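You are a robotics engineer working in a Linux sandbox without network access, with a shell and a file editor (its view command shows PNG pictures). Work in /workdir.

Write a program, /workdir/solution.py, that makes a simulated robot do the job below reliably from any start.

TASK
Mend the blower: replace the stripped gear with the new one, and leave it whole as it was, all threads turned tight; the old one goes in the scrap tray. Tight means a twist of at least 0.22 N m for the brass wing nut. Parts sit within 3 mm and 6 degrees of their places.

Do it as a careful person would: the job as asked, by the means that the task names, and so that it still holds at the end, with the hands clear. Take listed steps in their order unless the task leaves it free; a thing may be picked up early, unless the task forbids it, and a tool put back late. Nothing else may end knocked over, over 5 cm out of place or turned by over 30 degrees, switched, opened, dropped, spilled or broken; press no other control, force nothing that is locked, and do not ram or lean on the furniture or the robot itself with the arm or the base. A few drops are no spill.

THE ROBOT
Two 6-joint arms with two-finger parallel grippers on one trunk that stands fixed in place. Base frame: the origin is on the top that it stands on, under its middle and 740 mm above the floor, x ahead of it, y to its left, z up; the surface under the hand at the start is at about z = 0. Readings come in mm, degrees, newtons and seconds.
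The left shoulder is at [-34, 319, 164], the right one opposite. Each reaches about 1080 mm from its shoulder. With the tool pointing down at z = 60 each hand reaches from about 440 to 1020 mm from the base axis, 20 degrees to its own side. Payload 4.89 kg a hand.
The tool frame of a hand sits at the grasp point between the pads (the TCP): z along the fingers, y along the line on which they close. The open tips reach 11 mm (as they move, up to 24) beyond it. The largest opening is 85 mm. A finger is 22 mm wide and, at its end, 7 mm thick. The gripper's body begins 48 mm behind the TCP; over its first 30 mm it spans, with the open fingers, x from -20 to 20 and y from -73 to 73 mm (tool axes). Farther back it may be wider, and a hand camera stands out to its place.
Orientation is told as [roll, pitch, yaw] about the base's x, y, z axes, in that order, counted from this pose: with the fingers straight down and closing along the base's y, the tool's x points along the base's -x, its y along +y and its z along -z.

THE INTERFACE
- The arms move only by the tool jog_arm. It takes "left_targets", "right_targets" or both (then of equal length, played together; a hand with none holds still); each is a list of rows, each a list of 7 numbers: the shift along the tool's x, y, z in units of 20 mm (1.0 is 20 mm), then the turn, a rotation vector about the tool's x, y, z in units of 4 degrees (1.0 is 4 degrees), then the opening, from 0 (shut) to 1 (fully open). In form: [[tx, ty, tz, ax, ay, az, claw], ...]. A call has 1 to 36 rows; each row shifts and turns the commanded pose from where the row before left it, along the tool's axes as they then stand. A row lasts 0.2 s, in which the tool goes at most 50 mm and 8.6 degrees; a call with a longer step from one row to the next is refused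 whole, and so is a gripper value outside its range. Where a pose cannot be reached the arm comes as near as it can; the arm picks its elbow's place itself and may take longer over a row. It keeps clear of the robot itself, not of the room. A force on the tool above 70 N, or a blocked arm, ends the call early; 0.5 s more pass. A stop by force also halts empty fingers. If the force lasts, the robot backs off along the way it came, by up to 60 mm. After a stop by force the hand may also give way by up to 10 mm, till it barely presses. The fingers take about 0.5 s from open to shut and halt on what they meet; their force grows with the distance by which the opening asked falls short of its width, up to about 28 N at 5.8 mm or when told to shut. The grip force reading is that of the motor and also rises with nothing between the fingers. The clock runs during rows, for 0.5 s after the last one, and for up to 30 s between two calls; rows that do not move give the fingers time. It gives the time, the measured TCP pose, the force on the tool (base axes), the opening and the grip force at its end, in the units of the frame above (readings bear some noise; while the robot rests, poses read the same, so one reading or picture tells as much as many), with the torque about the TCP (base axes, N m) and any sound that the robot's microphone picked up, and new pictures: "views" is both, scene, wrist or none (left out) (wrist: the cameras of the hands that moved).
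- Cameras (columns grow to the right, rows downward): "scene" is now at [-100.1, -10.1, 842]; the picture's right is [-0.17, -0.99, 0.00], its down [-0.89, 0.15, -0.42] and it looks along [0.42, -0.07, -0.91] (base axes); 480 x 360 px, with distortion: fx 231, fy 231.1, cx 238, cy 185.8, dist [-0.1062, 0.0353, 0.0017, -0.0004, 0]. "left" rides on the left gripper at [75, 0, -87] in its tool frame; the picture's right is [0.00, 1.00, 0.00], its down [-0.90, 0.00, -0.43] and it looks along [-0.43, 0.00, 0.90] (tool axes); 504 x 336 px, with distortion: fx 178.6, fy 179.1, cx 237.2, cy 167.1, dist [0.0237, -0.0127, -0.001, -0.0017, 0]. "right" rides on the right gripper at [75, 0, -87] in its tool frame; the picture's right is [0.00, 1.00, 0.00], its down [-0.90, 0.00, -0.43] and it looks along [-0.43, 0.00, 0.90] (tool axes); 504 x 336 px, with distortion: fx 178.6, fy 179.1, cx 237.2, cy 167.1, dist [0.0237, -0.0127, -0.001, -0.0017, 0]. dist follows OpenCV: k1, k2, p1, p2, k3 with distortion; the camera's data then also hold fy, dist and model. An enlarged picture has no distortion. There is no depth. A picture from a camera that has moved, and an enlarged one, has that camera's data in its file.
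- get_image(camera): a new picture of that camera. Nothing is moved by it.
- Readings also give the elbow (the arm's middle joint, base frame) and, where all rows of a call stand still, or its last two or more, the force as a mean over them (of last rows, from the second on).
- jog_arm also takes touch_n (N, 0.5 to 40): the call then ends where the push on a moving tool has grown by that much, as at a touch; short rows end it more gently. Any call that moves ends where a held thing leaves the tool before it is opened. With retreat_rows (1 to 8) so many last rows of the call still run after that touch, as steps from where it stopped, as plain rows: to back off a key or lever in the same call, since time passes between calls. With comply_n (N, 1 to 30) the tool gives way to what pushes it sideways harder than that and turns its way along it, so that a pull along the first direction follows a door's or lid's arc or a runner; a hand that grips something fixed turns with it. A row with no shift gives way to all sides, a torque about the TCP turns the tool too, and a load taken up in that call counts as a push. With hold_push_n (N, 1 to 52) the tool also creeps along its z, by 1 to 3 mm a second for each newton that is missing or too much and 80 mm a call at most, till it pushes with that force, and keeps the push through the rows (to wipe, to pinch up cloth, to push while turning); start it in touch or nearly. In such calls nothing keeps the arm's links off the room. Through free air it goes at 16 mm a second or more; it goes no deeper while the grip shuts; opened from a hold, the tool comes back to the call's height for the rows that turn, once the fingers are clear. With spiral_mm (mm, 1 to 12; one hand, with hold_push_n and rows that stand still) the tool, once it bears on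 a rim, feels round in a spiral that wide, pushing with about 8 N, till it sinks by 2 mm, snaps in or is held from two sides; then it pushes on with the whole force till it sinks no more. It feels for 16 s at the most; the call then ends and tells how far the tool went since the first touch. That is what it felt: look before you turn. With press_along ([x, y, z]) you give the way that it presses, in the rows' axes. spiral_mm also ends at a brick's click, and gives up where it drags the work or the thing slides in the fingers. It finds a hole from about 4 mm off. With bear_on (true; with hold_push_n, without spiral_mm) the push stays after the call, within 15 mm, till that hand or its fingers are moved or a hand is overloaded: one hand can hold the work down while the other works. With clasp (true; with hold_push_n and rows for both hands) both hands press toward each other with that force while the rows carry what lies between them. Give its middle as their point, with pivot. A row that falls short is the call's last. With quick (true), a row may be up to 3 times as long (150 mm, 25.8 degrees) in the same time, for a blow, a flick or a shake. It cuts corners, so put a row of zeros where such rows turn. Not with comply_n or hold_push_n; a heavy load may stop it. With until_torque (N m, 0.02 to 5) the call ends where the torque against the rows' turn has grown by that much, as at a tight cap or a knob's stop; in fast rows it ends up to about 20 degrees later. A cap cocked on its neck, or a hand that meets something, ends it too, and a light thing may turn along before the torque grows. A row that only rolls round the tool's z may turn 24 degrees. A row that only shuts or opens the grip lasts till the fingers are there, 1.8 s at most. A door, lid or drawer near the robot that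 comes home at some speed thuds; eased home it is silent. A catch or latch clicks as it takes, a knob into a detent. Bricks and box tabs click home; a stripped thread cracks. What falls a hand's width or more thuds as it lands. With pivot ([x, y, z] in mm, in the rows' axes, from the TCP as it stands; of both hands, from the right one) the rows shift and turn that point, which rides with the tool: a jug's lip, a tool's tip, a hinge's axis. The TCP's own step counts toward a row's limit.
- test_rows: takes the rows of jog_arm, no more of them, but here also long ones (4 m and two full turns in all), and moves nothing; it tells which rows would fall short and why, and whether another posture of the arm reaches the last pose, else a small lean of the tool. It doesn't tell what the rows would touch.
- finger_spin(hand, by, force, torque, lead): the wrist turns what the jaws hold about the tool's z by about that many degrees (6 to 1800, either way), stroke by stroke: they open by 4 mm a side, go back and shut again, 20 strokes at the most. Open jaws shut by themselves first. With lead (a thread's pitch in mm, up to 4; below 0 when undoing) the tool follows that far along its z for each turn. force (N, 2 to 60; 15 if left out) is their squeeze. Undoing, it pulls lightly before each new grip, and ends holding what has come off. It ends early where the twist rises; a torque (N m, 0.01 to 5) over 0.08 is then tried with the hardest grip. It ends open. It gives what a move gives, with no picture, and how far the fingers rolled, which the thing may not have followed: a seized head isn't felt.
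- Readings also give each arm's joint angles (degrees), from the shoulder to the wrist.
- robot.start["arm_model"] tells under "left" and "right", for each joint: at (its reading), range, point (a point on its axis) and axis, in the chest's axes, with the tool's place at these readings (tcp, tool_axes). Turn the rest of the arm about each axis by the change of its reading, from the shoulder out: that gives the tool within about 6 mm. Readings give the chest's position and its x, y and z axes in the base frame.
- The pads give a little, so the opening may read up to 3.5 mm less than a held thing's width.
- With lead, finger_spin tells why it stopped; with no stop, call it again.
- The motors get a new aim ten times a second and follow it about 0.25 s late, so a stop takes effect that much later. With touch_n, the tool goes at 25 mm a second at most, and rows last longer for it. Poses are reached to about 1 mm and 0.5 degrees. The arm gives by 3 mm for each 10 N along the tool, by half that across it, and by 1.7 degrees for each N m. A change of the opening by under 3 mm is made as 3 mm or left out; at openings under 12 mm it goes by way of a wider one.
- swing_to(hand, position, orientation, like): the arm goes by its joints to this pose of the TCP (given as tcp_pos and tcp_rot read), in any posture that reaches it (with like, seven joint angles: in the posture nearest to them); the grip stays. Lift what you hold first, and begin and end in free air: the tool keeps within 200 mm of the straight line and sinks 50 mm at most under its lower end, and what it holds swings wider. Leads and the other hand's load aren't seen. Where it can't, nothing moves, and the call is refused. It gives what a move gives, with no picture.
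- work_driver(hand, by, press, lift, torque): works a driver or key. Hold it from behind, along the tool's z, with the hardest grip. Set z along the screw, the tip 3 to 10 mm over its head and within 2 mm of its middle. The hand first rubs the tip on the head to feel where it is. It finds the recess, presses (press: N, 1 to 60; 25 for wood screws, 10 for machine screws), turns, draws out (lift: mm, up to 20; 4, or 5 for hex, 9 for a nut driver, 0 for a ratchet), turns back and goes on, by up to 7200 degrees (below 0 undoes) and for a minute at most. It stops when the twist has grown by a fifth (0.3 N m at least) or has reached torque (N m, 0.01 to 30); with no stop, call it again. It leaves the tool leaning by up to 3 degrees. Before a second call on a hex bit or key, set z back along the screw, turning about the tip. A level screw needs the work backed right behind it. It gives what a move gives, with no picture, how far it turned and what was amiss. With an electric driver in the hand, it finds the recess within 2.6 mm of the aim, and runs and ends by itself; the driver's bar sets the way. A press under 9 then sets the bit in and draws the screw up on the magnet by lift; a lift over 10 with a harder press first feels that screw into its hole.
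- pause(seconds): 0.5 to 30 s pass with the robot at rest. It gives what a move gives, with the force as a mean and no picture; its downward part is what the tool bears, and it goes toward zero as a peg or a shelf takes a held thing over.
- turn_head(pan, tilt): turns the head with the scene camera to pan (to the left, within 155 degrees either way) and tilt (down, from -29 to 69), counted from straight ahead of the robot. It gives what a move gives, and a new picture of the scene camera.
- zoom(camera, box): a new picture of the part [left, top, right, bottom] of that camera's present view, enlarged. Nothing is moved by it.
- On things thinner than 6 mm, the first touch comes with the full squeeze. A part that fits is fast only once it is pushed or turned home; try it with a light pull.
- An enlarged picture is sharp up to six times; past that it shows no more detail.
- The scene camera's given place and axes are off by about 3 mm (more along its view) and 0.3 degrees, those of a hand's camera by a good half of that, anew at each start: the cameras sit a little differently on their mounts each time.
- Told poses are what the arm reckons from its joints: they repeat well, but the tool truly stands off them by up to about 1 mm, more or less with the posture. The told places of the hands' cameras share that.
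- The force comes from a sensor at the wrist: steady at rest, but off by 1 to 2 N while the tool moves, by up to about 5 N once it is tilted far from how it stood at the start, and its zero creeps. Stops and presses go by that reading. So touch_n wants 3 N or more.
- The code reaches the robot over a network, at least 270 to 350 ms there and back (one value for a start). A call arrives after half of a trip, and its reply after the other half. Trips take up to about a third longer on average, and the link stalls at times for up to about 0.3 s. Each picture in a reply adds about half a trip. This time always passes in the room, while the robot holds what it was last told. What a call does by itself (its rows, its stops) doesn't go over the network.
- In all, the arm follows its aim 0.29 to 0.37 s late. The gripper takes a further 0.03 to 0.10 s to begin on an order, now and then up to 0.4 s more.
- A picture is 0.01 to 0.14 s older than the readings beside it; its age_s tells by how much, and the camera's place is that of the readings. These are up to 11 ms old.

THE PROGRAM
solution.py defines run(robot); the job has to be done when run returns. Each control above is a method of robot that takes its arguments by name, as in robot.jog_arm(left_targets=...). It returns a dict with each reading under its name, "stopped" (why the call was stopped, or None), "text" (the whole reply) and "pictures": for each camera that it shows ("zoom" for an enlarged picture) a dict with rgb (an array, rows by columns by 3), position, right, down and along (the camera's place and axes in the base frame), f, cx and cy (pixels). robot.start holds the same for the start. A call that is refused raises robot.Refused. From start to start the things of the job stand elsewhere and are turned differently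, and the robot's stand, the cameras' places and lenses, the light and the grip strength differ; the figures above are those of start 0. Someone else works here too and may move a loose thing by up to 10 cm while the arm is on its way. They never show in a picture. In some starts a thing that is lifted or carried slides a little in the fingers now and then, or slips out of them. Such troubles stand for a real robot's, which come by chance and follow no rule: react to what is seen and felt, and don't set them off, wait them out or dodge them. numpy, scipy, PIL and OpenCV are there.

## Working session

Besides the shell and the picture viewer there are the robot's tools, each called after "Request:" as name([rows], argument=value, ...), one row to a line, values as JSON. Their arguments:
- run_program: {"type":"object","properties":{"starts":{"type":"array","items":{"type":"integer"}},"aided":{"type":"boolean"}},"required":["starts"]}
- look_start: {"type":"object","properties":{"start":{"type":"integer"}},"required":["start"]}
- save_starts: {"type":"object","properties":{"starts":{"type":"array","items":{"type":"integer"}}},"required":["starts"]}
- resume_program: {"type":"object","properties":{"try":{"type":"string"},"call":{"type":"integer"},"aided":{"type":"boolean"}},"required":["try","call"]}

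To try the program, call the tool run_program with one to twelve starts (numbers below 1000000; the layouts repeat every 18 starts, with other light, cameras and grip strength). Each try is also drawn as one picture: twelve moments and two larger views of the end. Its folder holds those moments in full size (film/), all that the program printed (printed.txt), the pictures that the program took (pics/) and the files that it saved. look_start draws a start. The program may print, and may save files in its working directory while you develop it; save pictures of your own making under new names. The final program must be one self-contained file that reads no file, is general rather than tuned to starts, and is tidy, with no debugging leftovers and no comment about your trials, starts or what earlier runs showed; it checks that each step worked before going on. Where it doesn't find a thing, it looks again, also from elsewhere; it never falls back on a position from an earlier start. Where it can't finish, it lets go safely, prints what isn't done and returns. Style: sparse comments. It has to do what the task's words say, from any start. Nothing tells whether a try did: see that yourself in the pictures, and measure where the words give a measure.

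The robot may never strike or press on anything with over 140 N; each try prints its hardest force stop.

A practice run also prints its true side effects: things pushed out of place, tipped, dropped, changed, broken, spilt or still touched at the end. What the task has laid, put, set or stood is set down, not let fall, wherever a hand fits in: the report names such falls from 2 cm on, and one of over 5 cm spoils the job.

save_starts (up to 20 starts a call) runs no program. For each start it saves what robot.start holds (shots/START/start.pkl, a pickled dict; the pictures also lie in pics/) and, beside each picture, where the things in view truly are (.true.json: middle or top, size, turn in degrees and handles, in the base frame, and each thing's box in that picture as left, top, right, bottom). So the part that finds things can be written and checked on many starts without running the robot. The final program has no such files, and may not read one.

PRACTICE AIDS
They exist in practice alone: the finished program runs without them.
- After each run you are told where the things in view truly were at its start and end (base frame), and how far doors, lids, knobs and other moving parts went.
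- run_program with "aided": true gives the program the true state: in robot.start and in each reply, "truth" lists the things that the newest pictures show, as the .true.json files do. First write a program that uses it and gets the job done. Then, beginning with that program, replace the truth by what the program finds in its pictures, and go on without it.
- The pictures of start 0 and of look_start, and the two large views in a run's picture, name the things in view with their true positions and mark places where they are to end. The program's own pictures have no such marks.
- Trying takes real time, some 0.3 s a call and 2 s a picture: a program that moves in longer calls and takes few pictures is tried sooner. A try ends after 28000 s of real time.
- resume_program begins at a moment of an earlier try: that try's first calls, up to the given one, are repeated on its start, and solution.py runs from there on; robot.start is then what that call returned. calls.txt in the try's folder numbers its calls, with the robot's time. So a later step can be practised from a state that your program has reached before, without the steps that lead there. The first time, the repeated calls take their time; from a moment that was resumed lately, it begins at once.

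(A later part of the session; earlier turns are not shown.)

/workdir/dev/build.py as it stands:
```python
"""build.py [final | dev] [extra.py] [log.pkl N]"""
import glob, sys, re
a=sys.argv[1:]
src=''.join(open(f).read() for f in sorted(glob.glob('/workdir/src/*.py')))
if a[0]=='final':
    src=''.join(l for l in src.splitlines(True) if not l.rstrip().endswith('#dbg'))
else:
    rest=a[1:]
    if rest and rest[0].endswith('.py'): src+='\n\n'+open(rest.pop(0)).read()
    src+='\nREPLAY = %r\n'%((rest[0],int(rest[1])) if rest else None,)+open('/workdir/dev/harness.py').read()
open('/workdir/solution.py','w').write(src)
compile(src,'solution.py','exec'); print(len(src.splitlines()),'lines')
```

```bash
cd /workdir; grep -h "\] file " runs/0[12]*/dbg.txt runs/03*/dbg.txt 2>/dev/null | wc -l; for f in runs/01[5-9]*/dbg.txt runs/02*/dbg.txt runs/03*/dbg.txt; do awk -v f=$(basename $(dirname $f)) '/Trouble/{t=1; tr=$0} /\] file /{ if (tr ~ /slipped|come off|slid|bears|turned in/) print f, $0; tr=""}' $f; done | sed -E 's/\[[0-9]+ [0-9]+s\] file //' | cut -c1-130; ls runs | cut -c1-3 | uniq -c | tr '\n' ' '
```

```text
105
018_start16 wing nut seated False stands True free True [  77.  339. -109.   -4.    0.   95.]
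018_start16 cover seated False stands True free True [-23. 518. -81.  -0.  -0.  33.]
018_start16 crank seated False stands False free True [ -69.  156. -111.   76.   60.   64.]
018_start16 crank seated False stands False free True [ -61.  157. -104.   91.   64.   50.]
018_start4 new gear seated False stands False free False [   0.   -1.   12. -177.  -33.    0.]
018_start7 wing nut seated False stands True free True [-176.  216. -111.    2.   -1.  141.]
018_start7 stripped gear seated False stands False free True [-672.    2.  -28.   17.  -38.   77.]
019_start11 stripped gear seated False stands True free True [-211.    9.  -53.   -0.   -0.  127.]
019_start2 new gear seated True stands False free False [  1.   1.   3.   0.   0. 142.]
019_start2 crank seated False stands False free False [-110.  108. -124.    1.    5.  -15.]
019_start22 cover seated False stands True free True [  57. -131.  -82.   -0.   -0.   17.]
019_start22 stripped gear seated False stands False free True [-226. -236.  -36.   43.   23.  145.]
019_start22 crank seated False stands True free True [ -79.  234. -121.    0.    5.   -6.]
019_start25 cover seated False stands True free True [-330.  368.  -82.    0.   -0.   78.]
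019_start25 stripped gear seated False stands True free True [-206.  116.  -54.    0.    0.   83.]
019_start25 new gear seated False stands True free True [332.  -4. -54.   0.   0.  85.]
019_start25 new gear seated False stands True free True [333.  -5. -54.   0.   0.  88.]
019_start25 wing nut seated True stands False free False [ -0.   0.   1.  -0.  -1. 160.]
019_start35 cover seated False stands True free True [263. -81. -82.   0.   0.  68.]
019_start35 stripped gear seated True stands False free False [-0. -0.  2. -0. -0. 42.]
019_start35 new gear seated True stands False free False [-0.  0.  1. -0. -0. 40.]
019_start4 wing nut seated False stands True free True [-201.  120. -110.   -0.    0.  -88.]
019_start4 new gear seated False stands False free False [  8.  10.  24. -68.  86. 102.]
019_start7 wing nut seated False stands True free True [-104.  154. -110.   -0.    0.  157.]
019_start7 cover seated False stands True free True [-245.  308.  -82.    0.    0.   47.]
019_start7 stripped gear seated False stands False free True [-464.   87.  -49.    0.    0.   87.]
019_start7 new gear seated False stands True free True [234.  -9. -55.   0.   0.  78.]
019_start9 crank seated False stands False free False [-115.   15.  -38.   -3.    8.   39.]
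019_start9 wing nut seated True stands False free False [  0.  -0.  -0.  -0.  -1. 142.]
020_start219 cover seated True stands False free False [ 0. -1. -1.  0.  0.  1.]
020_start227 new gear seated False stands True free True [ 92.  83. -54.  -0.  -0. 110.]
020_start228 cover seated False stands True free True [-83. 494. -82.   0.   0.  55.]
020_start230 new gear seated False stands False free False [-17. -34.  19. -45.  16.  37.]
023_start235 new gear seated False stands True free True [143. -47. -54.   0.  -0.  55.]
023_start238 new gear seated False stands True free True [110. 343. -55.   0.   0. 152.]
028_start247 crank seated False stands False free True [ -65.  258. -114.   87.  -25.  -25.]
028_start254 cover seated False stands True free True [-246.  209.  -82.   -0.    0.  -66.]
029_start261 wing nut seated False stands False free True [-194. -243.  -99.  -80.   71.  -47.]
029_start261 crank seated False stands False free True [-345.   -9. -113.  -89.   13.  -12.]
029_start261 crank seated False stands True free True [-289.  -99. -123.   -5.    4.  105.]
029_start261 crank seated False stands False free True [-267.  -89. -114.   58.   84.   84.]
029_start262 new gear seated False stands True free True [164. 332. -54.  -0.  -0.  97.]
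029_start262 new gear seated False stands True free True [161. 330. -53.  -0.  -0.  97.]
029_start264 stripped gear seated True stands False free False [-0.  0. -0. -0. -0. 62.]
029_start264 new gear seated False stands True free True [228. -56. -54.  -0.  -0.  62.]
029_start266 cover seated False stands True free True [-15. 413. -82.  -0.  -0.   8.]
029_start268 wing nut seated False stands True free True [  79.  340. -110.   -0.    0.   94.]
031_start261 stripped gear seated True stands False free False [  0.  -0.   0.  -0.  -0. 141.]
031_start270 crank seated False stands False free True [-269.  192. -114.  -89.  -17.   17.]
031_start270 crank seated False stands False free True [-285.  285. -114.   90.  -10.  -10.]
031_start272 crank seated False stands False free False [ 50.  -3. -44.  -0.  66.   1.]
031_start307 cover seated False stands False free False [  18. -140.  -82.    0.    0.   10.]
031_start307 cover seated False stands False free False [-140.  276.  -81.    0.   -0. -116.]
      1 002       1 003       1 004       1 005       1 006       1 007       1 008      11 011       2 013      12 014       6 015      12 016      12 017       4 018       8 019      12 020       1 021       1 022      12 023       1 024       1 025       1 026      12 027       2 028      11 029      12 030      12 031 
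```

```bash
cd /workdir; cat dev/harness.py; sed -n 116,123p runs/031_start307/calls.txt | cut -c1-140; python dev/build.py dev /workdir/runs/031_start307/log.pkl 119
```

```text
# ================= dev harness
import pickle as _pk, time as _time, os as _os, traceback as _tb
_real_run = run
class _Rec:
    def __init__(s, robot):
        s.robot, s.Refused, s.log, s.past, s.n = robot, robot.Refused, [], [], 0
        s.start = robot.start
        if REPLAY:
            old = _inflate(_pk.load(open(REPLAY[0], 'rb'))); s.start = old[0][2]; s.past = old[1:REPLAY[1] + 1]
        s.log.append(('start', {}, s.start))
    def __getattr__(s, name):
        def call(**k):
            s.n += 1
            if s.past:
                n0, k0, r = s.past.pop(0)
                assert n0 == name, ('replay diverged', s.n, n0, name)
                s.log.append((n0, k0, r))
            else:
                try: r = getattr(s.robot, name)(**k)
                except s.Refused as e: r = e
                s.log.append((name, k, r if isinstance(r, dict) else str(r)))
            if not isinstance(r, dict): raise s.Refused(str(r))
            return r
        return call
import builtins as _b
_rec = None
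def print(*a, **k):
    t = next((e[2]['time'] for e in _rec.log[::-1] if isinstance(e[2], dict) and 'time' in e[2]), 0) if _rec else 0
    head = f'[{_rec.n if _rec else 0} {t:.0f}s]'
    with open('dbg.txt', 'a') as f: _b.print(head, *a, file=f)
    if str(a[0])[:4] in ('Trou', 'Givi', 'The ', 'real'): _b.print(head, *a, **k)
def run(robot):
    global _rec
    np.set_printoptions(precision=2, suppress=True, linewidth=200)
    _rec = _Rec(robot); t0 = _time.time()
    try: _real_run(_rec)
    except Exception: print('Trouble BUG', _tb.format_exc())
    finally:
        for _, _, r in _rec.log:
            if isinstance(r, dict):
                for p in (r.get('pictures') or {}).values():
                    if isinstance(p.get('rgb'), np.ndarray): p['png'] = cv2.imencode('.png', p.pop('rgb'))[1].tobytes()
        _pk.dump(_rec.log, open('log.pkl', 'wb'))
        print('real', round(_time.time() - t0), 'cpu', round(_time.process_time()))
def _inflate(log):
    for _, _, r in log:
        if isinstance(r, dict):
            for p in (r.get('pictures') or {}).values():
                if 'png' in p: p['rgb'] = cv2.imdecode(np.frombuffer(p.pop('png'), np.uint8), 1)
    return log
116 270.0 s zoom
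117 271.7 s test_rows
118 278.0 s jog_arm
119 278.3 s zoom
120 294.9 s test_rows
121 299.5 s jog_arm
122 299.8 s test_rows
123 305.8 s jog_arm
2139 lines
```

Request:
resume_program(try="031_start307", call=119)

```text
start 307: the program ran to its end; ended at 801 s after 213 calls; force stops 0; side effects: none; picture: runs/032_start307/film.png
truly, at the start (base frame, mm): blower housing middle [307.0, -86.0, 58.0], turned -46.0 degrees; new gear middle [419.0, -315.0, 13.0], turned -43.0 degrees; crank wheel middle [355.0, -145.0, 97.0], turned -46.0 degrees; gear cover middle [329.0, -118.0, 92.0], turned -46.0 degrees; hand crank middle [385.0, -176.0, 153.0], turned -46.0 degrees; brass wing nut middle [315.0, -103.0, 113.0], turned -46.0 degrees; scrap tray top [108.0, 77.0, 4.0], turned -48.0 degrees; leaflet middle [581.0, -25.0, 133.0], turned -41.0 degrees
truly, at the end (base frame, mm): blower housing middle [307.0, -86.0, 58.0], turned -46.0 degrees; fan pinion middle [289.0, -76.0, 67.0], turned -46.0 degrees; new gear middle [315.0, -103.0, 67.0], turned -26.0 degrees; crank wheel middle [355.0, -145.0, 97.0], turned -46.0 degrees; gear cover middle [329.0, -117.0, 92.0], turned -46.0 degrees; hand crank middle [385.0, -176.0, 153.0], turned -46.0 degrees; brass wing nut middle [315.0, -103.0, 112.0], turned 103.0 degrees; stripped gear middle [93.0, 95.0, 17.0], turned -108.0 degrees; scrap tray top [108.0, 77.0, 4.0], turned -48.0 degrees
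[108 259s] Trouble: the cover has slipped out.
[191 467s] Trouble: the cover has slipped out.
[330 794s] The blower is mended.
[332 801s] real 955 cpu 85
```

```bash
cd /workdir; python dev/build.py final; sed -n '/\[119 /,/\[13[0-9] .*sight/p;/\[191 /,/\[23[0-9] .*sight/p' runs/032_start307/dbg.txt | cut -c1-170 | head -60; grep twists runs/031*/dbg.txt runs/032*/dbg.txt | sed -E 's/runs\/(.*)\/dbg.txt.*twists/\1/' | awk '{print $1, $(NF-4), $(NF-3), $(NF-2)}'
```

```text
2059 lines
[119 278s]     ranks 0.76/0/0.4 0.65/0/0.4 0.65/0/0.4 0.65/0/0.4 0.65/0/0.4 0.65/0/0.4 0.52/0/0.3 0.52/0/0.3 0.65/0/0.4 0.65/0/0.4 0.52/0/0.3 0.65/0/0.4
[119 278s] inspect cover [ 242. -224.    0.] 57 -> [ 243. -225.   10.] tilt 0 0.64
[119 278s] file cover seated False stands False free False [  18. -140.  -82.    0.    0.   10.]
[119 278s] pinch cover left [0. 0.] 28 13 hope 0 grip 14 cost 14
[120 278s]   go left [ 245. -226.  118.] [ 63. 658. 196.  -0.   0.  33.] 2 194
[123 320s]   pinched cover 27.9 26.0 [-0.9  0.1  0.6] [-1.1  -0.43 -0.45  0.1  -0.1  -0.2 ]
[125 324s]   go left [ 161. -223.  119.] [ 69. 637. 197.  -0.   0.   9.] 2 119
[127 333s]   laid cover -0.3
[130 337s]   go left [ 160. -220.  290.] [ 69. 634. 368.  -0.   0.  -0.] 2 290
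[134 340s]   go left [ 161. -223.  194.] [ 69. 637. 272.  -0.   0. -80.] 2 289
[137 345s]   go left [ 161. -223.  194.] [ 69. 637. 272.  -0.   0.  80.] 2 194
[139 351s]     ranks 0.72/0/0.0 0.61/0/0.0 0.61/0/0.0 0.61/0/0.0 0.61/0/0.0 0.61/0/0.0 0.61/0/0.0 0.61/0/0.0 0.61/0/0.0 0.61/0/0.0 0.51/0/0.0 0.61/0/0.0
[139 351s] inspect cover [ 161. -223.    0.] 1 -> [ 160. -221.   10.] tilt 0 0.72
[139 351s] file cover seated False stands True free True [ -43. -188.  -82.    0.    0.  -14.]
[139 351s] choose stripped gear scrap tray ('left', 0, 0, 3)
[140 351s]   go left [ 315. -103.  177.] [ 51. 566. 255.   0.  -0.   5.] 2 193
[142 371s]   sight blower [-0.06  0.13  0.06 -0.01  0.09  0.15] 0.39
[146 381s]   gripped stripped gear 23.9 [-0.6  0.1  1.2] [ 0.   -0.07  0.04] [ 0.02 -0.06 -0.37  0.07 -0.16 -0.18]
[149 386s]   held stripped gear [-0.01  0.67 -0.8  -0.04 -0.8   0.23] 0.28 7 -5 7 23.9
[150 386s]   go left [ 92.  98. 127.] [ 60. 298. 205.  -1.   1. -48.] 4 180
[152 393s]   held stripped gear [-0.32 -0.04  0.15 -0.06  0.71  0.04] 0.31 0 0 0 23.9
[153 393s]   sight scrap tray [-3.08  1.57  0.06  0.15 -0.06  0.29] 0.42
[156 403s]   in tray 0.9
[159 407s]   sight scrap tray [-0.34 -0.09 -0.02  0.16 -0.03 -0.  ] 0.53
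[159 407s] choose new gear blower ('left', 300, 0, 0)
[160 407s]   go left [ 418. -315.  123.] [ 55. 806. 202.  -0.   0.  -8.] 4 180
[162 414s]   sight new gear [ 1.67  0.26 -0.11 -0.    0.    0.16] 0.58
[165 420s]   sight new gear [ 0.01 -0.09  0.    0.    0.   -0.  ] 0.56
[167 424s]   gripped new gear 22.1 [-0.8 -0.9  1.5] [ 0.08 -0.09  0.05] [-0.5  -0.09 -0.52 -0.1  -0.2  -0.25]
[169 427s]   held new gear [ 0.05  0.69 -0.12  0.02 -0.43 -2.48] 0.54 0 0 0 22.1
[170 427s]   go left [ 315. -103.  177.] [ 51. 568. 255.   0.   0.   3.] 4 240
[172 432s]   held new gear [ 0.07  0.03 -0.27  0.07  0.25  0.02] 0.51 0 0 0 22.1
[173 432s]   sight blower [ 0.15 -0.03  0.04 -0.02 -0.   -0.  ] 0.47
[175 444s]   lowered new gear 0.82 [ 0.  -1.4 -1.5] [-0.02 -0.17  0.04] [-0.37  0.19 -0.83 -0.07  0.16  0.22]
[178 447s]   sight blower [-0.04  0.08 -0.04  0.01  0.03  0.08] 0.46
[179 447s]   on blower new gear [-0.06  0.2   0.06 -0.1  -0.18 59.77] 0.44
[179 447s] choose cover blower ('left', 0, 0, 0)
[180 447s]   go left [ 173. -242.  116.] [ 69. 658. 194.  -0.   0.   9.] 2 178
[182 452s]   sight cover [-0.21  0.09  0.1   0.02 -0.03  0.04] 0.77
[184 457s]   sight cover [ 0.17 -0.18 -0.17 -0.01  0.01 -0.06] 0.74
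[187 462s]   gripped cover 26.0 [-2.3  1.3  3.3] [ 0.25 -0.33  0.12] [ 0.56 -0.17 -0.1  -0.29 -0.08  0.25]
[189 465s]   held cover [-0.93  0.6  -0.06  0.3  -0.11 -0.26] 0.78 0 0 0 26.0
[190 465s]   go left [ 256. -222.  197.] [ 62. 659. 275.  -0.   0.  16.] 2 197
[191 467s] Trouble: the cover has slipped out.
[191 467s] Trouble: the cover has slipped out.
[194 472s]   go left [ 239. -205.  290.] [ 62. 636. 368.  -0.   0.  -0.] 2 290
[194 472s]   go left [ 239. -205.  290.] [ 62. 636. 368.  -0.   0.  -0.] 2 290
[198 474s]   go left [ 180. -258.  194.] [ 69. 675. 272.  -0.   0. -80.] 2 290
[198 474s]   go left [ 180. -258.  194.] [ 69. 675. 272.  -0.   0. -80.] 2 290
[201 479s]   go left [ 180. -308.  194.] [ 70. 726. 272.  -0.   0.  80.] 4 240
[201 479s]   go left [ 180. -308.  194.] [ 70. 726. 272.  -0.   0.  80.] 4 240
[203 486s]     ranks 0.75/0/0.0 0.64/0/0.0 0.64/0/0.0 0.64/0/0.0 0.64/0/0.0 0.64/0/0.0 0.52/0/0.0 0.64/0/0.0 0.52/0/0.0 0.52/0/0.0 0.52/0/0.0 0.64/0/0.0
[203 486s]     ranks 0.75/0/0.0 0.64/0/0.0 0.64/0/0.0 0.64/0/0.0 0.64/0/0.0 0.64/0/0.0 0.52/0/0.0 0.64/0/0.0 0.52/0/0.0 0.52/0/0.0 0.52/0/0.0 0.64/0/0.0
[203 486s] inspect cover [ 230. -208.    0.] 11 -> [ 229. -207.   10.] tilt 0 0.75
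[203 486s] inspect cover [ 230. -208.    0.] 11 -> [ 229. -207.   10.] tilt 0 0.75
[203 486s] file cover seated False stands True free True [  -6. -134.  -82.    0.   -0.   -2.]
[203 486s] file cover seated False stands True free True [  -6. -134.  -82.    0.   -0.   -2.]
[203 486s] choose cover blower ('left', 0, 0, 11)
[203 486s] choose cover blower ('left', 0, 0, 11)
[204 486s]   go left [ 246. -225.  116.] [ 62. 658. 194.  -0.   0.  15.] 2 194
031_start260 0.5 0.5 ]
031_start261 0.4 0.5 0.49]
031_start270 0.43 0.52 0.52]
031_start271 0.43 0.57 0.57]
031_start272 0.36 0.48 0.45]
031_start273 0.31 0.46 0.53]
031_start274 0.43 0.56 0.58]
031_start275 0.57 0.6 ]
031_start276 0.3 0.58 0.58]
031_start277 0.43 0.49 0.54]
031_start278 0.44 0.64 0.67]
032_start307 0.42 0.5 0.51]
```

```bash
cd /workdir; grep -B8 -A14 "Trouble" runs/031_start261/dbg.txt | grep -v ranks | cut -c1-190; echo ======; grep -B32 -A12 "nut does not come off" runs/031_start272/dbg.txt | grep -v ranks | cut -c1-190
```

```text
[115 262s]   go right [518. 147. 117.] [ 40. 718. 195.   0.   0.  10.] 4 240
[117 270s]   held cover [-1.7   0.04  0.68 -0.01  4.25  0.09] 0.53 7 -5 7 25.9
[119 278s]   laid cover -0.4
[122 282s]   sight cover [-0.89 -0.12 -0.28  0.01 -0.08 -0.25] 0.64
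[122 282s] choose stripped gear scrap tray ('right', 180, 0, 1)
[123 282s]   go right [ 301. -249.  177.] [  8. 264. 255.  -0.  -0. -37.] 2 177
[125 289s]   sight blower [-0.01  0.1   0.36 -0.05 -0.02  0.03] 0.43
[132 303s]   gripped stripped gear 24.0 [ 1.7 -1.  -0.2] [-0.11 -0.02  0.02] [ 0.63 -0.56  0.16 -0.22 -0.13  0.13]
[133 305s] Trouble: the stripped gear does not come off.
[136 311s]   go right [ 301. -250.  290.] [  8. 263. 368.  -0.   0.  -0.] 2 290
[140 313s]   go right [ 297. -252.  223.] [  8. 257. 301.  -0.   0. -80.] 2 290
[143 321s]   go right [ 297. -252.  223.] [  8. 257. 301.  -0.   0.  80.] 2 223
[145 327s] inspect stripped gear [ 314. -250.    0.] 13 -> [ 301. -249.   67.] tilt 0 0.28
[145 327s] file stripped gear seated True stands False free False [  0.  -0.   0.  -0.  -0. 141.]
[145 327s] choose stripped gear scrap tray ('right', 40, 0, 1)
[146 327s]   go right [ 301. -249.  178.] [  8. 264. 256.  -0.   0. -38.] 2 222
[148 345s]   sight blower [ 0.36 -0.24 -0.16 -0.01  0.01 -0.03] 0.41
[153 356s]   gripped stripped gear 24.0 [3.7 0.3 0.3] [-0.04 -0.05  0.02] [-0.09 -0.73 -0.4  -0.02  0.07 -0.1 ]
[156 362s]   held stripped gear [ 0.02  0.03  0.12 -0.02 -0.09  0.83] 0.42 0 0 0 24.0
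[157 362s]   go right [279. 246. 127.] [ 61. 689. 206.   0.   0.  10.] 4 180
[159 369s]   held stripped gear [-0.13  0.04 -0.    0.01  0.41 -0.14] 0.43 0 0 0 24.0
[160 369s]   sight scrap tray [ 1.14  3.52  0.41 -0.03 -0.11  0.12] 0.4
--
[218 487s]   held cover [-0.19  0.03  0.01 -0.03 -0.09 -0.15] 0.62 0 0 0 25.9
[221 499s]   lowered cover 0.29 [ 0.2 -0.1 -1.7] [ 0.02 -0.01  0.06] [-0.06  0.1  -0.29  0.13 -0.26 -0.12]
[224 502s]   sight blower [ 0.24  0.31 -0.13  0.05 -0.07 -0.02] 0.5
[225 502s]   on blower cover [-0.01  0.06 -0.18  0.01  0.03 -0.03] 0.55
[225 502s] choose wing nut blower ('left', 90, 0, 9)
[226 502s]   go left [298.   0. 112.] [ 44. 464. 190.  -0.  -0.  74.] 2 199
[228 508s]   sight wing nut [ 1.07  1.74  0.04 -0.12  0.01 -0.24] 0.62
[231 514s]   sight wing nut [-0.76 -1.23 -0.   -0.01 -0.    3.28] 0.04
[231 514s] Trouble: the wing nut is not where it was.
[234 520s]   go left [300.   0. 290.] [ 44. 465. 368.  -0.   0.  -0.] 2 290
[237 523s] find wing nut left [420. -74.] 29 -> [426. -74.] 8 0.13
[238 523s] find wing nut left [300.   0.] 128 -> [284. -51.] 126 0.38
[238 523s] choose wing nut blower ('left', 270, 0, 12)
[239 523s]   go left [284. -51. 112.] [ 50. 504. 190.   0.   0.  86.] 2 291
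[241 530s]   sight wing nut [-0.26 -0.41 -0.13 -0.05 -0.    0.21] 0.64
[244 536s]   sight wing nut [ 0.02 -0.18 -0.   -0.01 -0.02 -0.13] 0.5
[247 542s]   gripped wing nut 41.6 [0.1 0.3 0.5] [-0.05  0.01  0.04] [-0.06  0.   -0.74  0.33 -0.04  0.1 ]
[249 544s]   held wing nut [-0.29  0.15  0.96  0.44 -0.26 -0.23] 0.56 0 0 0 41.6
[250 544s]   go left [ 303. -250.  223.] [ 59. 701. 301.  -0.   0.  14.] 2 223
[252 548s]   held wing nut [-0.04 -0.01 -0.1   0.01  0.21 -0.04] 0.57 0 0 0 41.6
[253 548s]   sight blower [ 0.27  0.09 -0.38 -0.08  0.05 -0.09] 0.53
[257 559s]   lowered wing nut -0.57 [0.2 0.  0.2] [ 0.04 -0.02  0.04] [ 0.03  0.97  0.58 -0.14  0.28 -0.34]
[260 563s]   sight blower [-0.17 -0.13  0.07  0.07 -0.05  0.1 ] 0.47
======
[44 81s] inspect crank [207.  38.   0.] 46 -> [235.  61.  55.] tilt 66 0.47
[44 81s] file crank seated False stands False free False [ 50.  -3. -44.  -0.  66.   1.]
[44 81s] pinch crank right [-45.   0.] 23 13 hope 11 grip 2 cost 22
[45 81s]   go right [209.  41. 115.] [ 65. 325. 122. -23. -40.  33.] 2 178
[48 104s]   pinched crank 22.6 21.7 [-2.1  0.1  0.2] [-0.34  0.2  -0.62  0.47 -0.1   0.07]
[50 109s]   go right [367. -98. 130.] [ 29. 488. 200.  -0.  15.  -1.] 4 130
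[52 120s]   laid crank 0.3
[55 123s]   go right [400. -80. 290.] [ 29. 462. 368.  -0.   0.  -0.] 2 290
[59 126s]   go right [ 364. -101.  178.] [ 29. 420. 256.  -0.   0. -80.] 2 290
[62 133s]   go right [ 364. -101.  178.] [ 29. 420. 256.  -0.   0.  80.] 2 178
[64 139s] inspect crank [ 364. -101.    0.] 1 -> [400. -80.  28.] tilt 5 0.44
[64 139s] file crank seated False stands True free True [   3.  216. -124.    0.    5.   -8.]
[64 139s] choose wing nut None ('right', 90, 0, 6)
[65 139s]   go right [358. 151. 214.] [ 50. 630. 292.  -0.  -0. 104.] 2 214
[67 153s]   sight blower [ 0.49  0.23 -0.02 -0.03 -0.13  0.05] 0.52
[68 153s]   on blower wing nut [-0.16 -0.42 -6.38  1.37 -0.64 -0.25] 0.57
[73 172s]   gripped wing nut 41.5 [ 0.5 -0.4  2.2] [ 0.05  0.05 -0.01] [-0.86 -1.   -0.73  0.49  0.01 -0.04]
[74 174s]   stroke -14 [ 0.3 -0.8  2.5] [ 0.11 -0.06 -0.04] [358.8 152.2 131.6] 41.5 None
[76 182s]   stroke -180 [ 1.2  0.3 -0.1] [-0.01  0.21 -0.02] [359.2 151.8 131.6] 41.5 None
[78 190s]   stroke -180 [ 0.9  0.5 -0.1] [-0.07  0.21 -0.01] [358.8 151.8 132.3] 41.5 None
[80 197s]   stroke -180 [ 0.7  0.1 -0.3] [ 0.01  0.04 -0.02] [358.7 151.8 132.8] 41.5 None
[82 205s]   stroke -180 [1.1 0.  0.1] [ 0.    0.23 -0.02] [358.8 151.8 133.2] 41.5 None
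[84 212s]   stroke -180 [ 1.   0.2 -0.1] [-0.01  0.1  -0.03] [359.2 151.8 133.8] 41.5 None
[86 220s]   stroke -180 [ 0.5  0.1 -0.4] [ 0.01  0.07 -0.02] [359.1 151.8 134.3] 41.5 None
[88 228s]   stroke -180 [ 0.8 -0.5 -0.2] [ 0.06  0.06 -0.01] [358.9 151.7 134.9] 41.5 None
[90 235s]   stroke -180 [ 0.8  0.6 -0.1] [-0.08  0.19 -0.02] [359.1 151.9 136.2] 41.5 None
[92 239s]   pull [ 0.9  0.4 -0.6] 5.7 [359.1 151.9 136.2]
[95 247s]   stroke -180 [0.3 0.6 0.3] [ 0.    0.02 -0.01] [359.2 151.9 136.3] 41.5 None
[97 251s]   pull [0.3 0.3 0.2] 6.0 [359.2 151.9 136.3]
[100 260s]   stroke -180 [ 1.7  4.2 -0.5] [-0.15  0.35 -0.04] [358.3 152.  137.4] 41.5 None
[102 263s]   pull [ 2.   5.1 -0.6] 2.5 [358.3 152.  137.5]
[104 266s] Trouble: the wing nut does not come off.
[106 272s] choose wing nut None ('right', 90, 0, 6)
[107 272s]   go right [359. 151. 216.] [ 50. 631. 294.   0.   0. 104.] 2 223
[109 278s]   sight blower [ 0.08  0.01  0.06 -0.04  0.07 -0.01] 0.39
[110 278s]   on blower wing nut [-0.43  0.12 -1.5   1.58 -0.29 13.71] 0.63
[116 294s]   gripped wing nut 41.5 [3.3 3.3 0.3] [ 0.23 -0.14 -0.01] [-0.62  1.16 -0.09 -0.11  0.15  0.  ]
[117 301s]   stroke -180 [-1.9  6.4 -0.6] [ 0.05  0.07 -0.02] [358.4 152.5 136.6] 41.5 None
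[119 304s]   pull [-1.9  6.2 -0.3] 4.6 [358.4 152.5 136.6]
[122 313s]   stroke -180 [-2.1  3.7  1.8] [ 0.24  0.05 -0.01] [358.4 152.  137.2] 41.5 None
[124 316s]   pull [-2.1  3.9  1.9] 3.3 [358.2 152.1 138.9]
[127 326s]   stroke -180 [-1.5  5.5 -0.3] [0.16 0.13 0.02] [358.3 151.9 137.2] 41.5 None
[129 329s]   pull [-1.2  5.3 -0.3] 2.1 [358.4 151.5 139. ]
[133 334s]   held wing nut [ 1.44 -0.29 -0.16 -0.13 -3.07  1.16] 0.64 0 0 0 41.5
```

```bash
cd /workdir; python dev/build.py dev
```

```text
2139 lines
```

Request:
run_program(starts=[279,280,281,282,283,284,285,286,287,288,289,290])

```text
start 279: the program ran to its end; ended at 757 s after 334 calls; force stops 0; side effects: none; picture: runs/033_start279/film.png
truly, at the start (base frame, mm): blower housing middle [320.0, -241.0, 58.0], turned -135.0 degrees; new gear middle [202.0, -371.0, 13.0], turned -96.0 degrees; crank wheel middle [262.0, -290.0, 97.0], turned -135.0 degrees; gear cover middle [289.0, -263.0, 92.0], turned -135.0 degrees; hand crank middle [232.0, -321.0, 153.0], turned -135.0 degrees; brass wing nut middle [303.0, -249.0, 113.0], turned -135.0 degrees; scrap tray top [277.0, 270.0, 4.0], turned -90.0 degrees; leaflet middle [607.0, -373.0, 133.0], turned -83.0 degrees
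truly, at the end (base frame, mm): blower housing middle [320.0, -241.0, 58.0], turned -135.0 degrees; crank wheel middle [262.0, -291.0, 97.0], turned -134.0 degrees; gear cover middle [289.0, -264.0, 92.0], turned -135.0 degrees; hand crank middle [232.0, -321.0, 153.0], turned -134.0 degrees; brass wing nut middle [303.0, -249.0, 112.0], turned 12.0 degrees; stripped gear middle [278.0, 291.0, 17.0], turned -110.0 degrees; scrap tray top [277.0, 270.0, 4.0], turned -90.0 degrees
[208 461s] Trouble: nothing bears the wing nut.
[332 750s] The blower is mended.
[334 756s] real 1493 cpu 54

start 280: the program ran to its end; ended at 791 s after 330 calls; force stops 0; side effects: none; picture: runs/033_start280/film.png
truly, at the start (base frame, mm): blower housing middle [223.0, 28.0, 58.0], turned -87.0 degrees; new gear middle [262.0, -504.0, 13.0], turned -90.0 degrees; gear cover middle [219.0, -11.0, 92.0], turned -87.0 degrees; hand crank middle [223.0, -91.0, 153.0], turned -87.0 degrees; brass wing nut middle [217.0, 9.0, 113.0], turned -87.0 degrees; scrap tray top [177.0, 270.0, 4.0], turned -90.0 degrees; leaflet middle [442.0, -449.0, 133.0], turned -92.0 degrees
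truly, at the end (base frame, mm): blower housing middle [223.0, 28.0, 58.0], turned -87.0 degrees; crank wheel middle [220.0, -48.0, 97.0], turned -86.0 degrees; gear cover middle [218.0, -10.0, 92.0], turned -87.0 degrees; hand crank middle [223.0, -91.0, 153.0], turned -86.0 degrees; brass wing nut middle [217.0, 9.0, 112.0], turned -118.0 degrees; stripped gear middle [178.0, 269.0, 17.0], turned -110.0 degrees; scrap tray top [177.0, 270.0, 4.0], turned -90.0 degrees
[176 421s] Trouble: the cover has slipped out.
[328 785s] The blower is mended.
[330 791s] real 1536 cpu 54

start 281: the program ran to its end; ended at 673 s after 304 calls; force stops 0; side effects: none; picture: runs/033_start281/film.png
truly, at the start (base frame, mm): blower housing middle [262.0, -263.0, 58.0], turned -107.0 degrees; new gear middle [304.0, -390.0, 13.0], turned -70.0 degrees; crank wheel middle [233.0, -334.0, 97.0], turned -107.0 degrees; gear cover middle [244.0, -298.0, 92.0], turned -107.0 degrees; hand crank middle [221.0, -375.0, 153.0], turned -107.0 degrees; brass wing nut middle [250.0, -279.0, 113.0], turned -107.0 degrees; scrap tray top [204.0, 21.0, 4.0], turned -106.0 degrees; leaflet middle [593.0, -47.0, 133.0], turned -34.0 degrees; scrap tray middle [204.0, 21.0, 12.0], turned -106.0 degrees
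truly, at the end (base frame, mm): blower housing middle [262.0, -263.0, 58.0], turned -107.0 degrees; fan pinion middle [261.0, -243.0, 67.0], turned -107.0 degrees; new gear middle [250.0, -279.0, 67.0], turned -86.0 degrees; crank wheel middle [233.0, -334.0, 97.0], turned -107.0 degrees; gear cover middle [244.0, -299.0, 92.0], turned -107.0 degrees; hand crank middle [221.0, -375.0, 153.0], turned -107.0 degrees; brass wing nut middle [250.0, -279.0, 112.0], turned -154.0 degrees; stripped gear middle [209.0, 43.0, 17.0], turned -46.0 degrees; scrap tray top [204.0, 21.0, 4.0], turned -106.0 degrees
[147 332s] Trouble: the new gear is not where it was.
[302 666s] The blower is mended.
[304 673s] real 1318 cpu 32

start 282: the program ran to its end; ended at 693 s after 289 calls; force stops 0; side effects: none; picture: runs/033_start282/film.png
truly, at the start (base frame, mm): blower housing middle [202.0, -135.0, 58.0], turned -55.0 degrees; new gear middle [296.0, -378.0, 13.0], turned -104.0 degrees; crank wheel middle [240.0, -201.0, 97.0], turned -55.0 degrees; gear cover middle [218.0, -170.0, 92.0], turned -55.0 degrees; hand crank middle [265.0, -236.0, 153.0], turned -55.0 degrees; brass wing nut middle [207.0, -154.0, 113.0], turned -55.0 degrees; scrap tray top [277.0, 270.0, 4.0], turned -90.0 degrees; leaflet middle [522.0, -412.0, 133.0], turned -82.0 degrees
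truly, at the end (base frame, mm): blower housing middle [202.0, -135.0, 58.0], turned -55.0 degrees; new gear middle [206.0, -154.0, 67.0], turned -94.0 degrees; crank wheel middle [240.0, -201.0, 97.0], turned -55.0 degrees; gear cover middle [218.0, -170.0, 92.0], turned -55.0 degrees; hand crank middle [264.0, -236.0, 153.0], turned -55.0 degrees; brass wing nut middle [207.0, -154.0, 112.0], turned -88.0 degrees; stripped gear middle [277.0, 248.0, 17.0], turned -30.0 degrees; scrap tray top [277.0, 270.0, 4.0], turned -90.0 degrees
[287 686s] The blower is mended.
[289 693s] real 1337 cpu 32

start 283: the program ran to its end; ended at 684 s after 299 calls; force stops 0; side effects: none; picture: runs/033_start283/film.png
truly, at the start (base frame, mm): blower housing middle [275.0, 140.0, 58.0], turned -118.0 degrees; new gear middle [168.0, -341.0, 13.0], turned -97.0 degrees; gear cover middle [251.0, 110.0, 92.0], turned -118.0 degrees; hand crank middle [213.0, 39.0, 153.0], turned -118.0 degrees; brass wing nut middle [260.0, 127.0, 113.0], turned -118.0 degrees; scrap tray top [277.0, 420.0, 4.0], turned -90.0 degrees; leaflet middle [621.0, -185.0, 133.0], turned -91.0 degrees; scrap tray middle [277.0, 420.0, 12.0], turned -90.0 degrees
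truly, at the end (base frame, mm): blower housing middle [275.0, 140.0, 58.0], turned -118.0 degrees; crank wheel middle [233.0, 77.0, 97.0], turned -118.0 degrees; gear cover middle [250.0, 110.0, 92.0], turned -118.0 degrees; hand crank middle [212.0, 39.0, 153.0], turned -118.0 degrees; brass wing nut middle [260.0, 128.0, 112.0], turned -151.0 degrees; stripped gear middle [276.0, 397.0, 17.0], turned -110.0 degrees; scrap tray top [277.0, 420.0, 4.0], turned -90.0 degrees
[297 679s] The blower is mended.
[299 684s] real 1391 cpu 39

start 284: the program ran to its end; ended at 684 s after 296 calls; force stops 0; side effects: none; picture: runs/033_start284/film.png
truly, at the start (base frame, mm): blower housing middle [182.0, -194.0, 58.0], turned -36.0 degrees; new gear middle [292.0, -302.0, 13.0], turned -85.0 degrees; gear cover middle [209.0, -222.0, 92.0], turned -36.0 degrees; hand crank middle [274.0, -269.0, 153.0], turned -36.0 degrees; brass wing nut middle [193.0, -210.0, 113.0], turned -36.0 degrees; scrap tray top [277.0, 370.0, 4.0], turned -90.0 degrees; leaflet middle [556.0, -351.0, 133.0], turned -102.0 degrees
truly, at the end (base frame, mm): blower housing middle [182.0, -194.0, 58.0], turned -36.0 degrees; new gear middle [193.0, -210.0, 67.0], turned 83.0 degrees; crank wheel middle [239.0, -244.0, 97.0], turned -36.0 degrees; gear cover middle [209.0, -221.0, 92.0], turned -36.0 degrees; hand crank middle [274.0, -269.0, 153.0], turned -36.0 degrees; brass wing nut middle [193.0, -210.0, 112.0], turned -74.0 degrees; stripped gear middle [278.0, 347.0, 17.0], turned 50.0 degrees; scrap tray top [277.0, 370.0, 4.0], turned -90.0 degrees
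[294 678s] The blower is mended.
[296 683s] real 1371 cpu 36

start 285: the program ran to its end; ended at 695 s after 277 calls; force stops 0; side effects: none; picture: runs/033_start285/film.png
truly, at the start (base frame, mm): blower housing middle [235.0, -116.0, 58.0], turned -49.0 degrees; new gear middle [285.0, -354.0, 13.0], turned -90.0 degrees; crank wheel middle [280.0, -177.0, 97.0], turned -46.0 degrees; gear cover middle [255.0, -149.0, 92.0], turned -49.0 degrees; hand crank middle [310.0, -208.0, 153.0], turned -46.0 degrees; brass wing nut middle [242.0, -134.0, 113.0], turned -49.0 degrees; scrap tray top [296.0, 132.0, 4.0], turned 180.0 degrees; leaflet middle [622.0, -238.0, 133.0], turned -93.0 degrees
truly, at the end (base frame, mm): blower housing middle [235.0, -116.0, 58.0], turned -49.0 degrees; new gear middle [242.0, -134.0, 67.0], turned -74.0 degrees; crank wheel middle [280.0, -177.0, 97.0], turned -47.0 degrees; gear cover middle [255.0, -149.0, 92.0], turned -49.0 degrees; hand crank middle [310.0, -208.0, 153.0], turned -47.0 degrees; brass wing nut middle [242.0, -134.0, 112.0], turned -83.0 degrees; stripped gear middle [273.0, 132.0, 17.0], turned -40.0 degrees; scrap tray top [296.0, 132.0, 4.0], turned 180.0 degrees
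[275 689s] The blower is mended.
[277 695s] real 1334 cpu 32

start 286: the program ran to its end; ended at 673 s after 282 calls; force stops 0; side effects: none; picture: runs/033_start286/film.png
truly, at the start (base frame, mm): blower housing middle [191.0, -200.0, 58.0], turned -35.0 degrees; new gear middle [364.0, -338.0, 13.0], turned -76.0 degrees; crank wheel middle [250.0, -248.0, 97.0], turned -35.0 degrees; gear cover middle [219.0, -227.0, 92.0], turned -35.0 degrees; hand crank middle [285.0, -273.0, 153.0], turned -35.0 degrees; brass wing nut middle [203.0, -216.0, 113.0], turned -35.0 degrees; scrap tray top [272.0, 75.0, 4.0], turned -147.0 degrees; leaflet middle [591.0, -277.0, 133.0], turned -106.0 degrees
truly, at the end (base frame, mm): blower housing middle [191.0, -200.0, 58.0], turned -35.0 degrees; new gear middle [202.0, -216.0, 67.0], turned -34.0 degrees; crank wheel middle [249.0, -248.0, 97.0], turned -35.0 degrees; gear cover middle [218.0, -227.0, 92.0], turned -35.0 degrees; hand crank middle [285.0, -273.0, 153.0], turned -35.0 degrees; brass wing nut middle [202.0, -216.0, 112.0], turned -68.0 degrees; stripped gear middle [253.0, 64.0, 17.0], turned -47.0 degrees; scrap tray top [272.0, 75.0, 4.0], turned -147.0 degrees
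[280 666s] The blower is mended.
[282 673s] real 1324 cpu 38

start 287: the program ran to its end; ended at 647 s after 280 calls; force stops 0; side effects: none; picture: runs/033_start287/film.png
truly, at the start (base frame, mm): blower housing middle [214.0, -70.0, 58.0], turned -38.0 degrees; new gear middle [394.0, -208.0, 13.0], turned -60.0 degrees; gear cover middle [240.0, -99.0, 92.0], turned -38.0 degrees; hand crank middle [304.0, -148.0, 153.0], turned -38.0 degrees; brass wing nut middle [224.0, -87.0, 113.0], turned -38.0 degrees; scrap tray top [14.0, 173.0, 4.0], turned 28.0 degrees; leaflet middle [496.0, 47.0, 133.0], turned -41.0 degrees
truly, at the end (base frame, mm): blower housing middle [214.0, -70.0, 58.0], turned -38.0 degrees; new gear middle [224.0, -87.0, 67.0], turned -17.0 degrees; crank wheel middle [270.0, -122.0, 97.0], turned -38.0 degrees; gear cover middle [240.0, -99.0, 92.0], turned -38.0 degrees; hand crank middle [303.0, -148.0, 153.0], turned -38.0 degrees; brass wing nut middle [224.0, -86.0, 112.0], turned -72.0 degrees; stripped gear middle [-5.0, 163.0, 17.0], turned -92.0 degrees; scrap tray top [14.0, 173.0, 4.0], turned 28.0 degrees
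[278 642s] The blower is mended.
[280 647s] real 1306 cpu 35

start 288: the program ran to its end; ended at 1127 s after 433 calls; force stops 0; side effects: none; picture: runs/033_start288/film.png
truly, at the start (base frame, mm): blower housing middle [225.0, -198.0, 58.0], turned -84.0 degrees; new gear middle [290.0, -424.0, 13.0], turned -108.0 degrees; crank wheel middle [226.0, -274.0, 97.0], turned -84.0 degrees; gear cover middle [222.0, -237.0, 92.0], turned -84.0 degrees; hand crank middle [230.0, -317.0, 153.0], turned -84.0 degrees; brass wing nut middle [221.0, -217.0, 113.0], turned -84.0 degrees; scrap tray top [327.0, 320.0, 4.0], turned -90.0 degrees; leaflet middle [598.0, -369.0, 133.0], turned -86.0 degrees
truly, at the end (base frame, mm): blower housing middle [225.0, -198.0, 58.0], turned -84.0 degrees; crank wheel middle [226.0, -274.0, 97.0], turned -85.0 degrees; gear cover middle [223.0, -237.0, 92.0], turned -84.0 degrees; hand crank middle [230.0, -317.0, 153.0], turned -85.0 degrees; brass wing nut middle [220.0, -217.0, 112.0], turned -114.0 degrees; stripped gear middle [332.0, 297.0, 17.0], turned 10.0 degrees; scrap tray top [327.0, 320.0, 4.0], turned -90.0 degrees
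[90 225s] Trouble: the wing nut has slipped out.
[184 492s] Trouble: the new gear has slipped out.
[211 558s] Trouble: the new gear has slipped out.
[276 728s] Trouble: the cover has slipped out.
[398 1046s] Trouble: the crank has slipped out.
[431 1120s] The blower is mended.
[433 1127s] real 1939 cpu 159

start 289: the program ran to its end; ended at 879 s after 359 calls; force stops 0; side effects: none; picture: runs/033_start289/film.png
truly, at the start (base frame, mm): blower housing middle [307.0, -86.0, 58.0], turned -46.0 degrees; new gear middle [419.0, -315.0, 13.0], turned -43.0 degrees; crank wheel middle [355.0, -145.0, 97.0], turned -46.0 degrees; gear cover middle [329.0, -118.0, 92.0], turned -46.0 degrees; hand crank middle [385.0, -176.0, 153.0], turned -46.0 degrees; brass wing nut middle [315.0, -103.0, 113.0], turned -46.0 degrees; scrap tray top [108.0, 77.0, 4.0], turned -48.0 degrees; leaflet middle [581.0, -25.0, 133.0], turned -41.0 degrees
truly, at the end (base frame, mm): blower housing middle [308.0, -86.0, 58.0], turned -46.0 degrees; crank wheel middle [355.0, -145.0, 97.0], turned -46.0 degrees; gear cover middle [330.0, -118.0, 92.0], turned -46.0 degrees; hand crank middle [385.0, -176.0, 153.0], turned -46.0 degrees; brass wing nut middle [315.0, -103.0, 112.0], turned -72.0 degrees; stripped gear middle [94.0, 95.0, 17.0], turned -108.0 degrees; scrap tray top [108.0, 77.0, 4.0], turned -48.0 degrees
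[274 672s] Trouble: the crank has slipped out.
[300 733s] Trouble: the crank has slipped out.
[357 872s] The blower is mended.
[359 878s] real 1591 cpu 86

start 290: the program ran to its end; ended at 858 s after 356 calls; force stops 0; side effects: none; picture: runs/033_start290/film.png
truly, at the start (base frame, mm): blower housing middle [378.0, 158.0, 58.0], turned -143.0 degrees; new gear middle [259.0, -270.0, 13.0], turned -100.0 degrees; crank wheel middle [313.0, 118.0, 97.0], turned -143.0 degrees; gear cover middle [343.0, 140.0, 92.0], turned -143.0 degrees; hand crank middle [278.0, 92.0, 153.0], turned -143.0 degrees; brass wing nut middle [359.0, 152.0, 113.0], turned -143.0 degrees; scrap tray top [327.0, 420.0, 4.0], turned -90.0 degrees; scrap tray middle [327.0, 420.0, 12.0], turned -90.0 degrees
truly, at the end (base frame, mm): blower housing middle [377.0, 157.0, 58.0], turned -143.0 degrees; new gear middle [359.0, 152.0, 67.0], turned 37.0 degrees; crank wheel middle [312.0, 117.0, 97.0], turned -143.0 degrees; gear cover middle [342.0, 139.0, 92.0], turned -143.0 degrees; hand crank middle [278.0, 92.0, 153.0], turned -143.0 degrees; brass wing nut middle [359.0, 152.0, 112.0], turned -174.0 degrees; stripped gear middle [326.0, 397.0, 17.0], turned -110.0 degrees; scrap tray top [327.0, 420.0, 4.0], turned -90.0 degrees
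[34 63s] Trouble: the crank has slipped out.
[179 452s] Trouble: the new gear has slipped out.
[354 853s] The blower is mended.
[356 858s] real 1586 cpu 93
```

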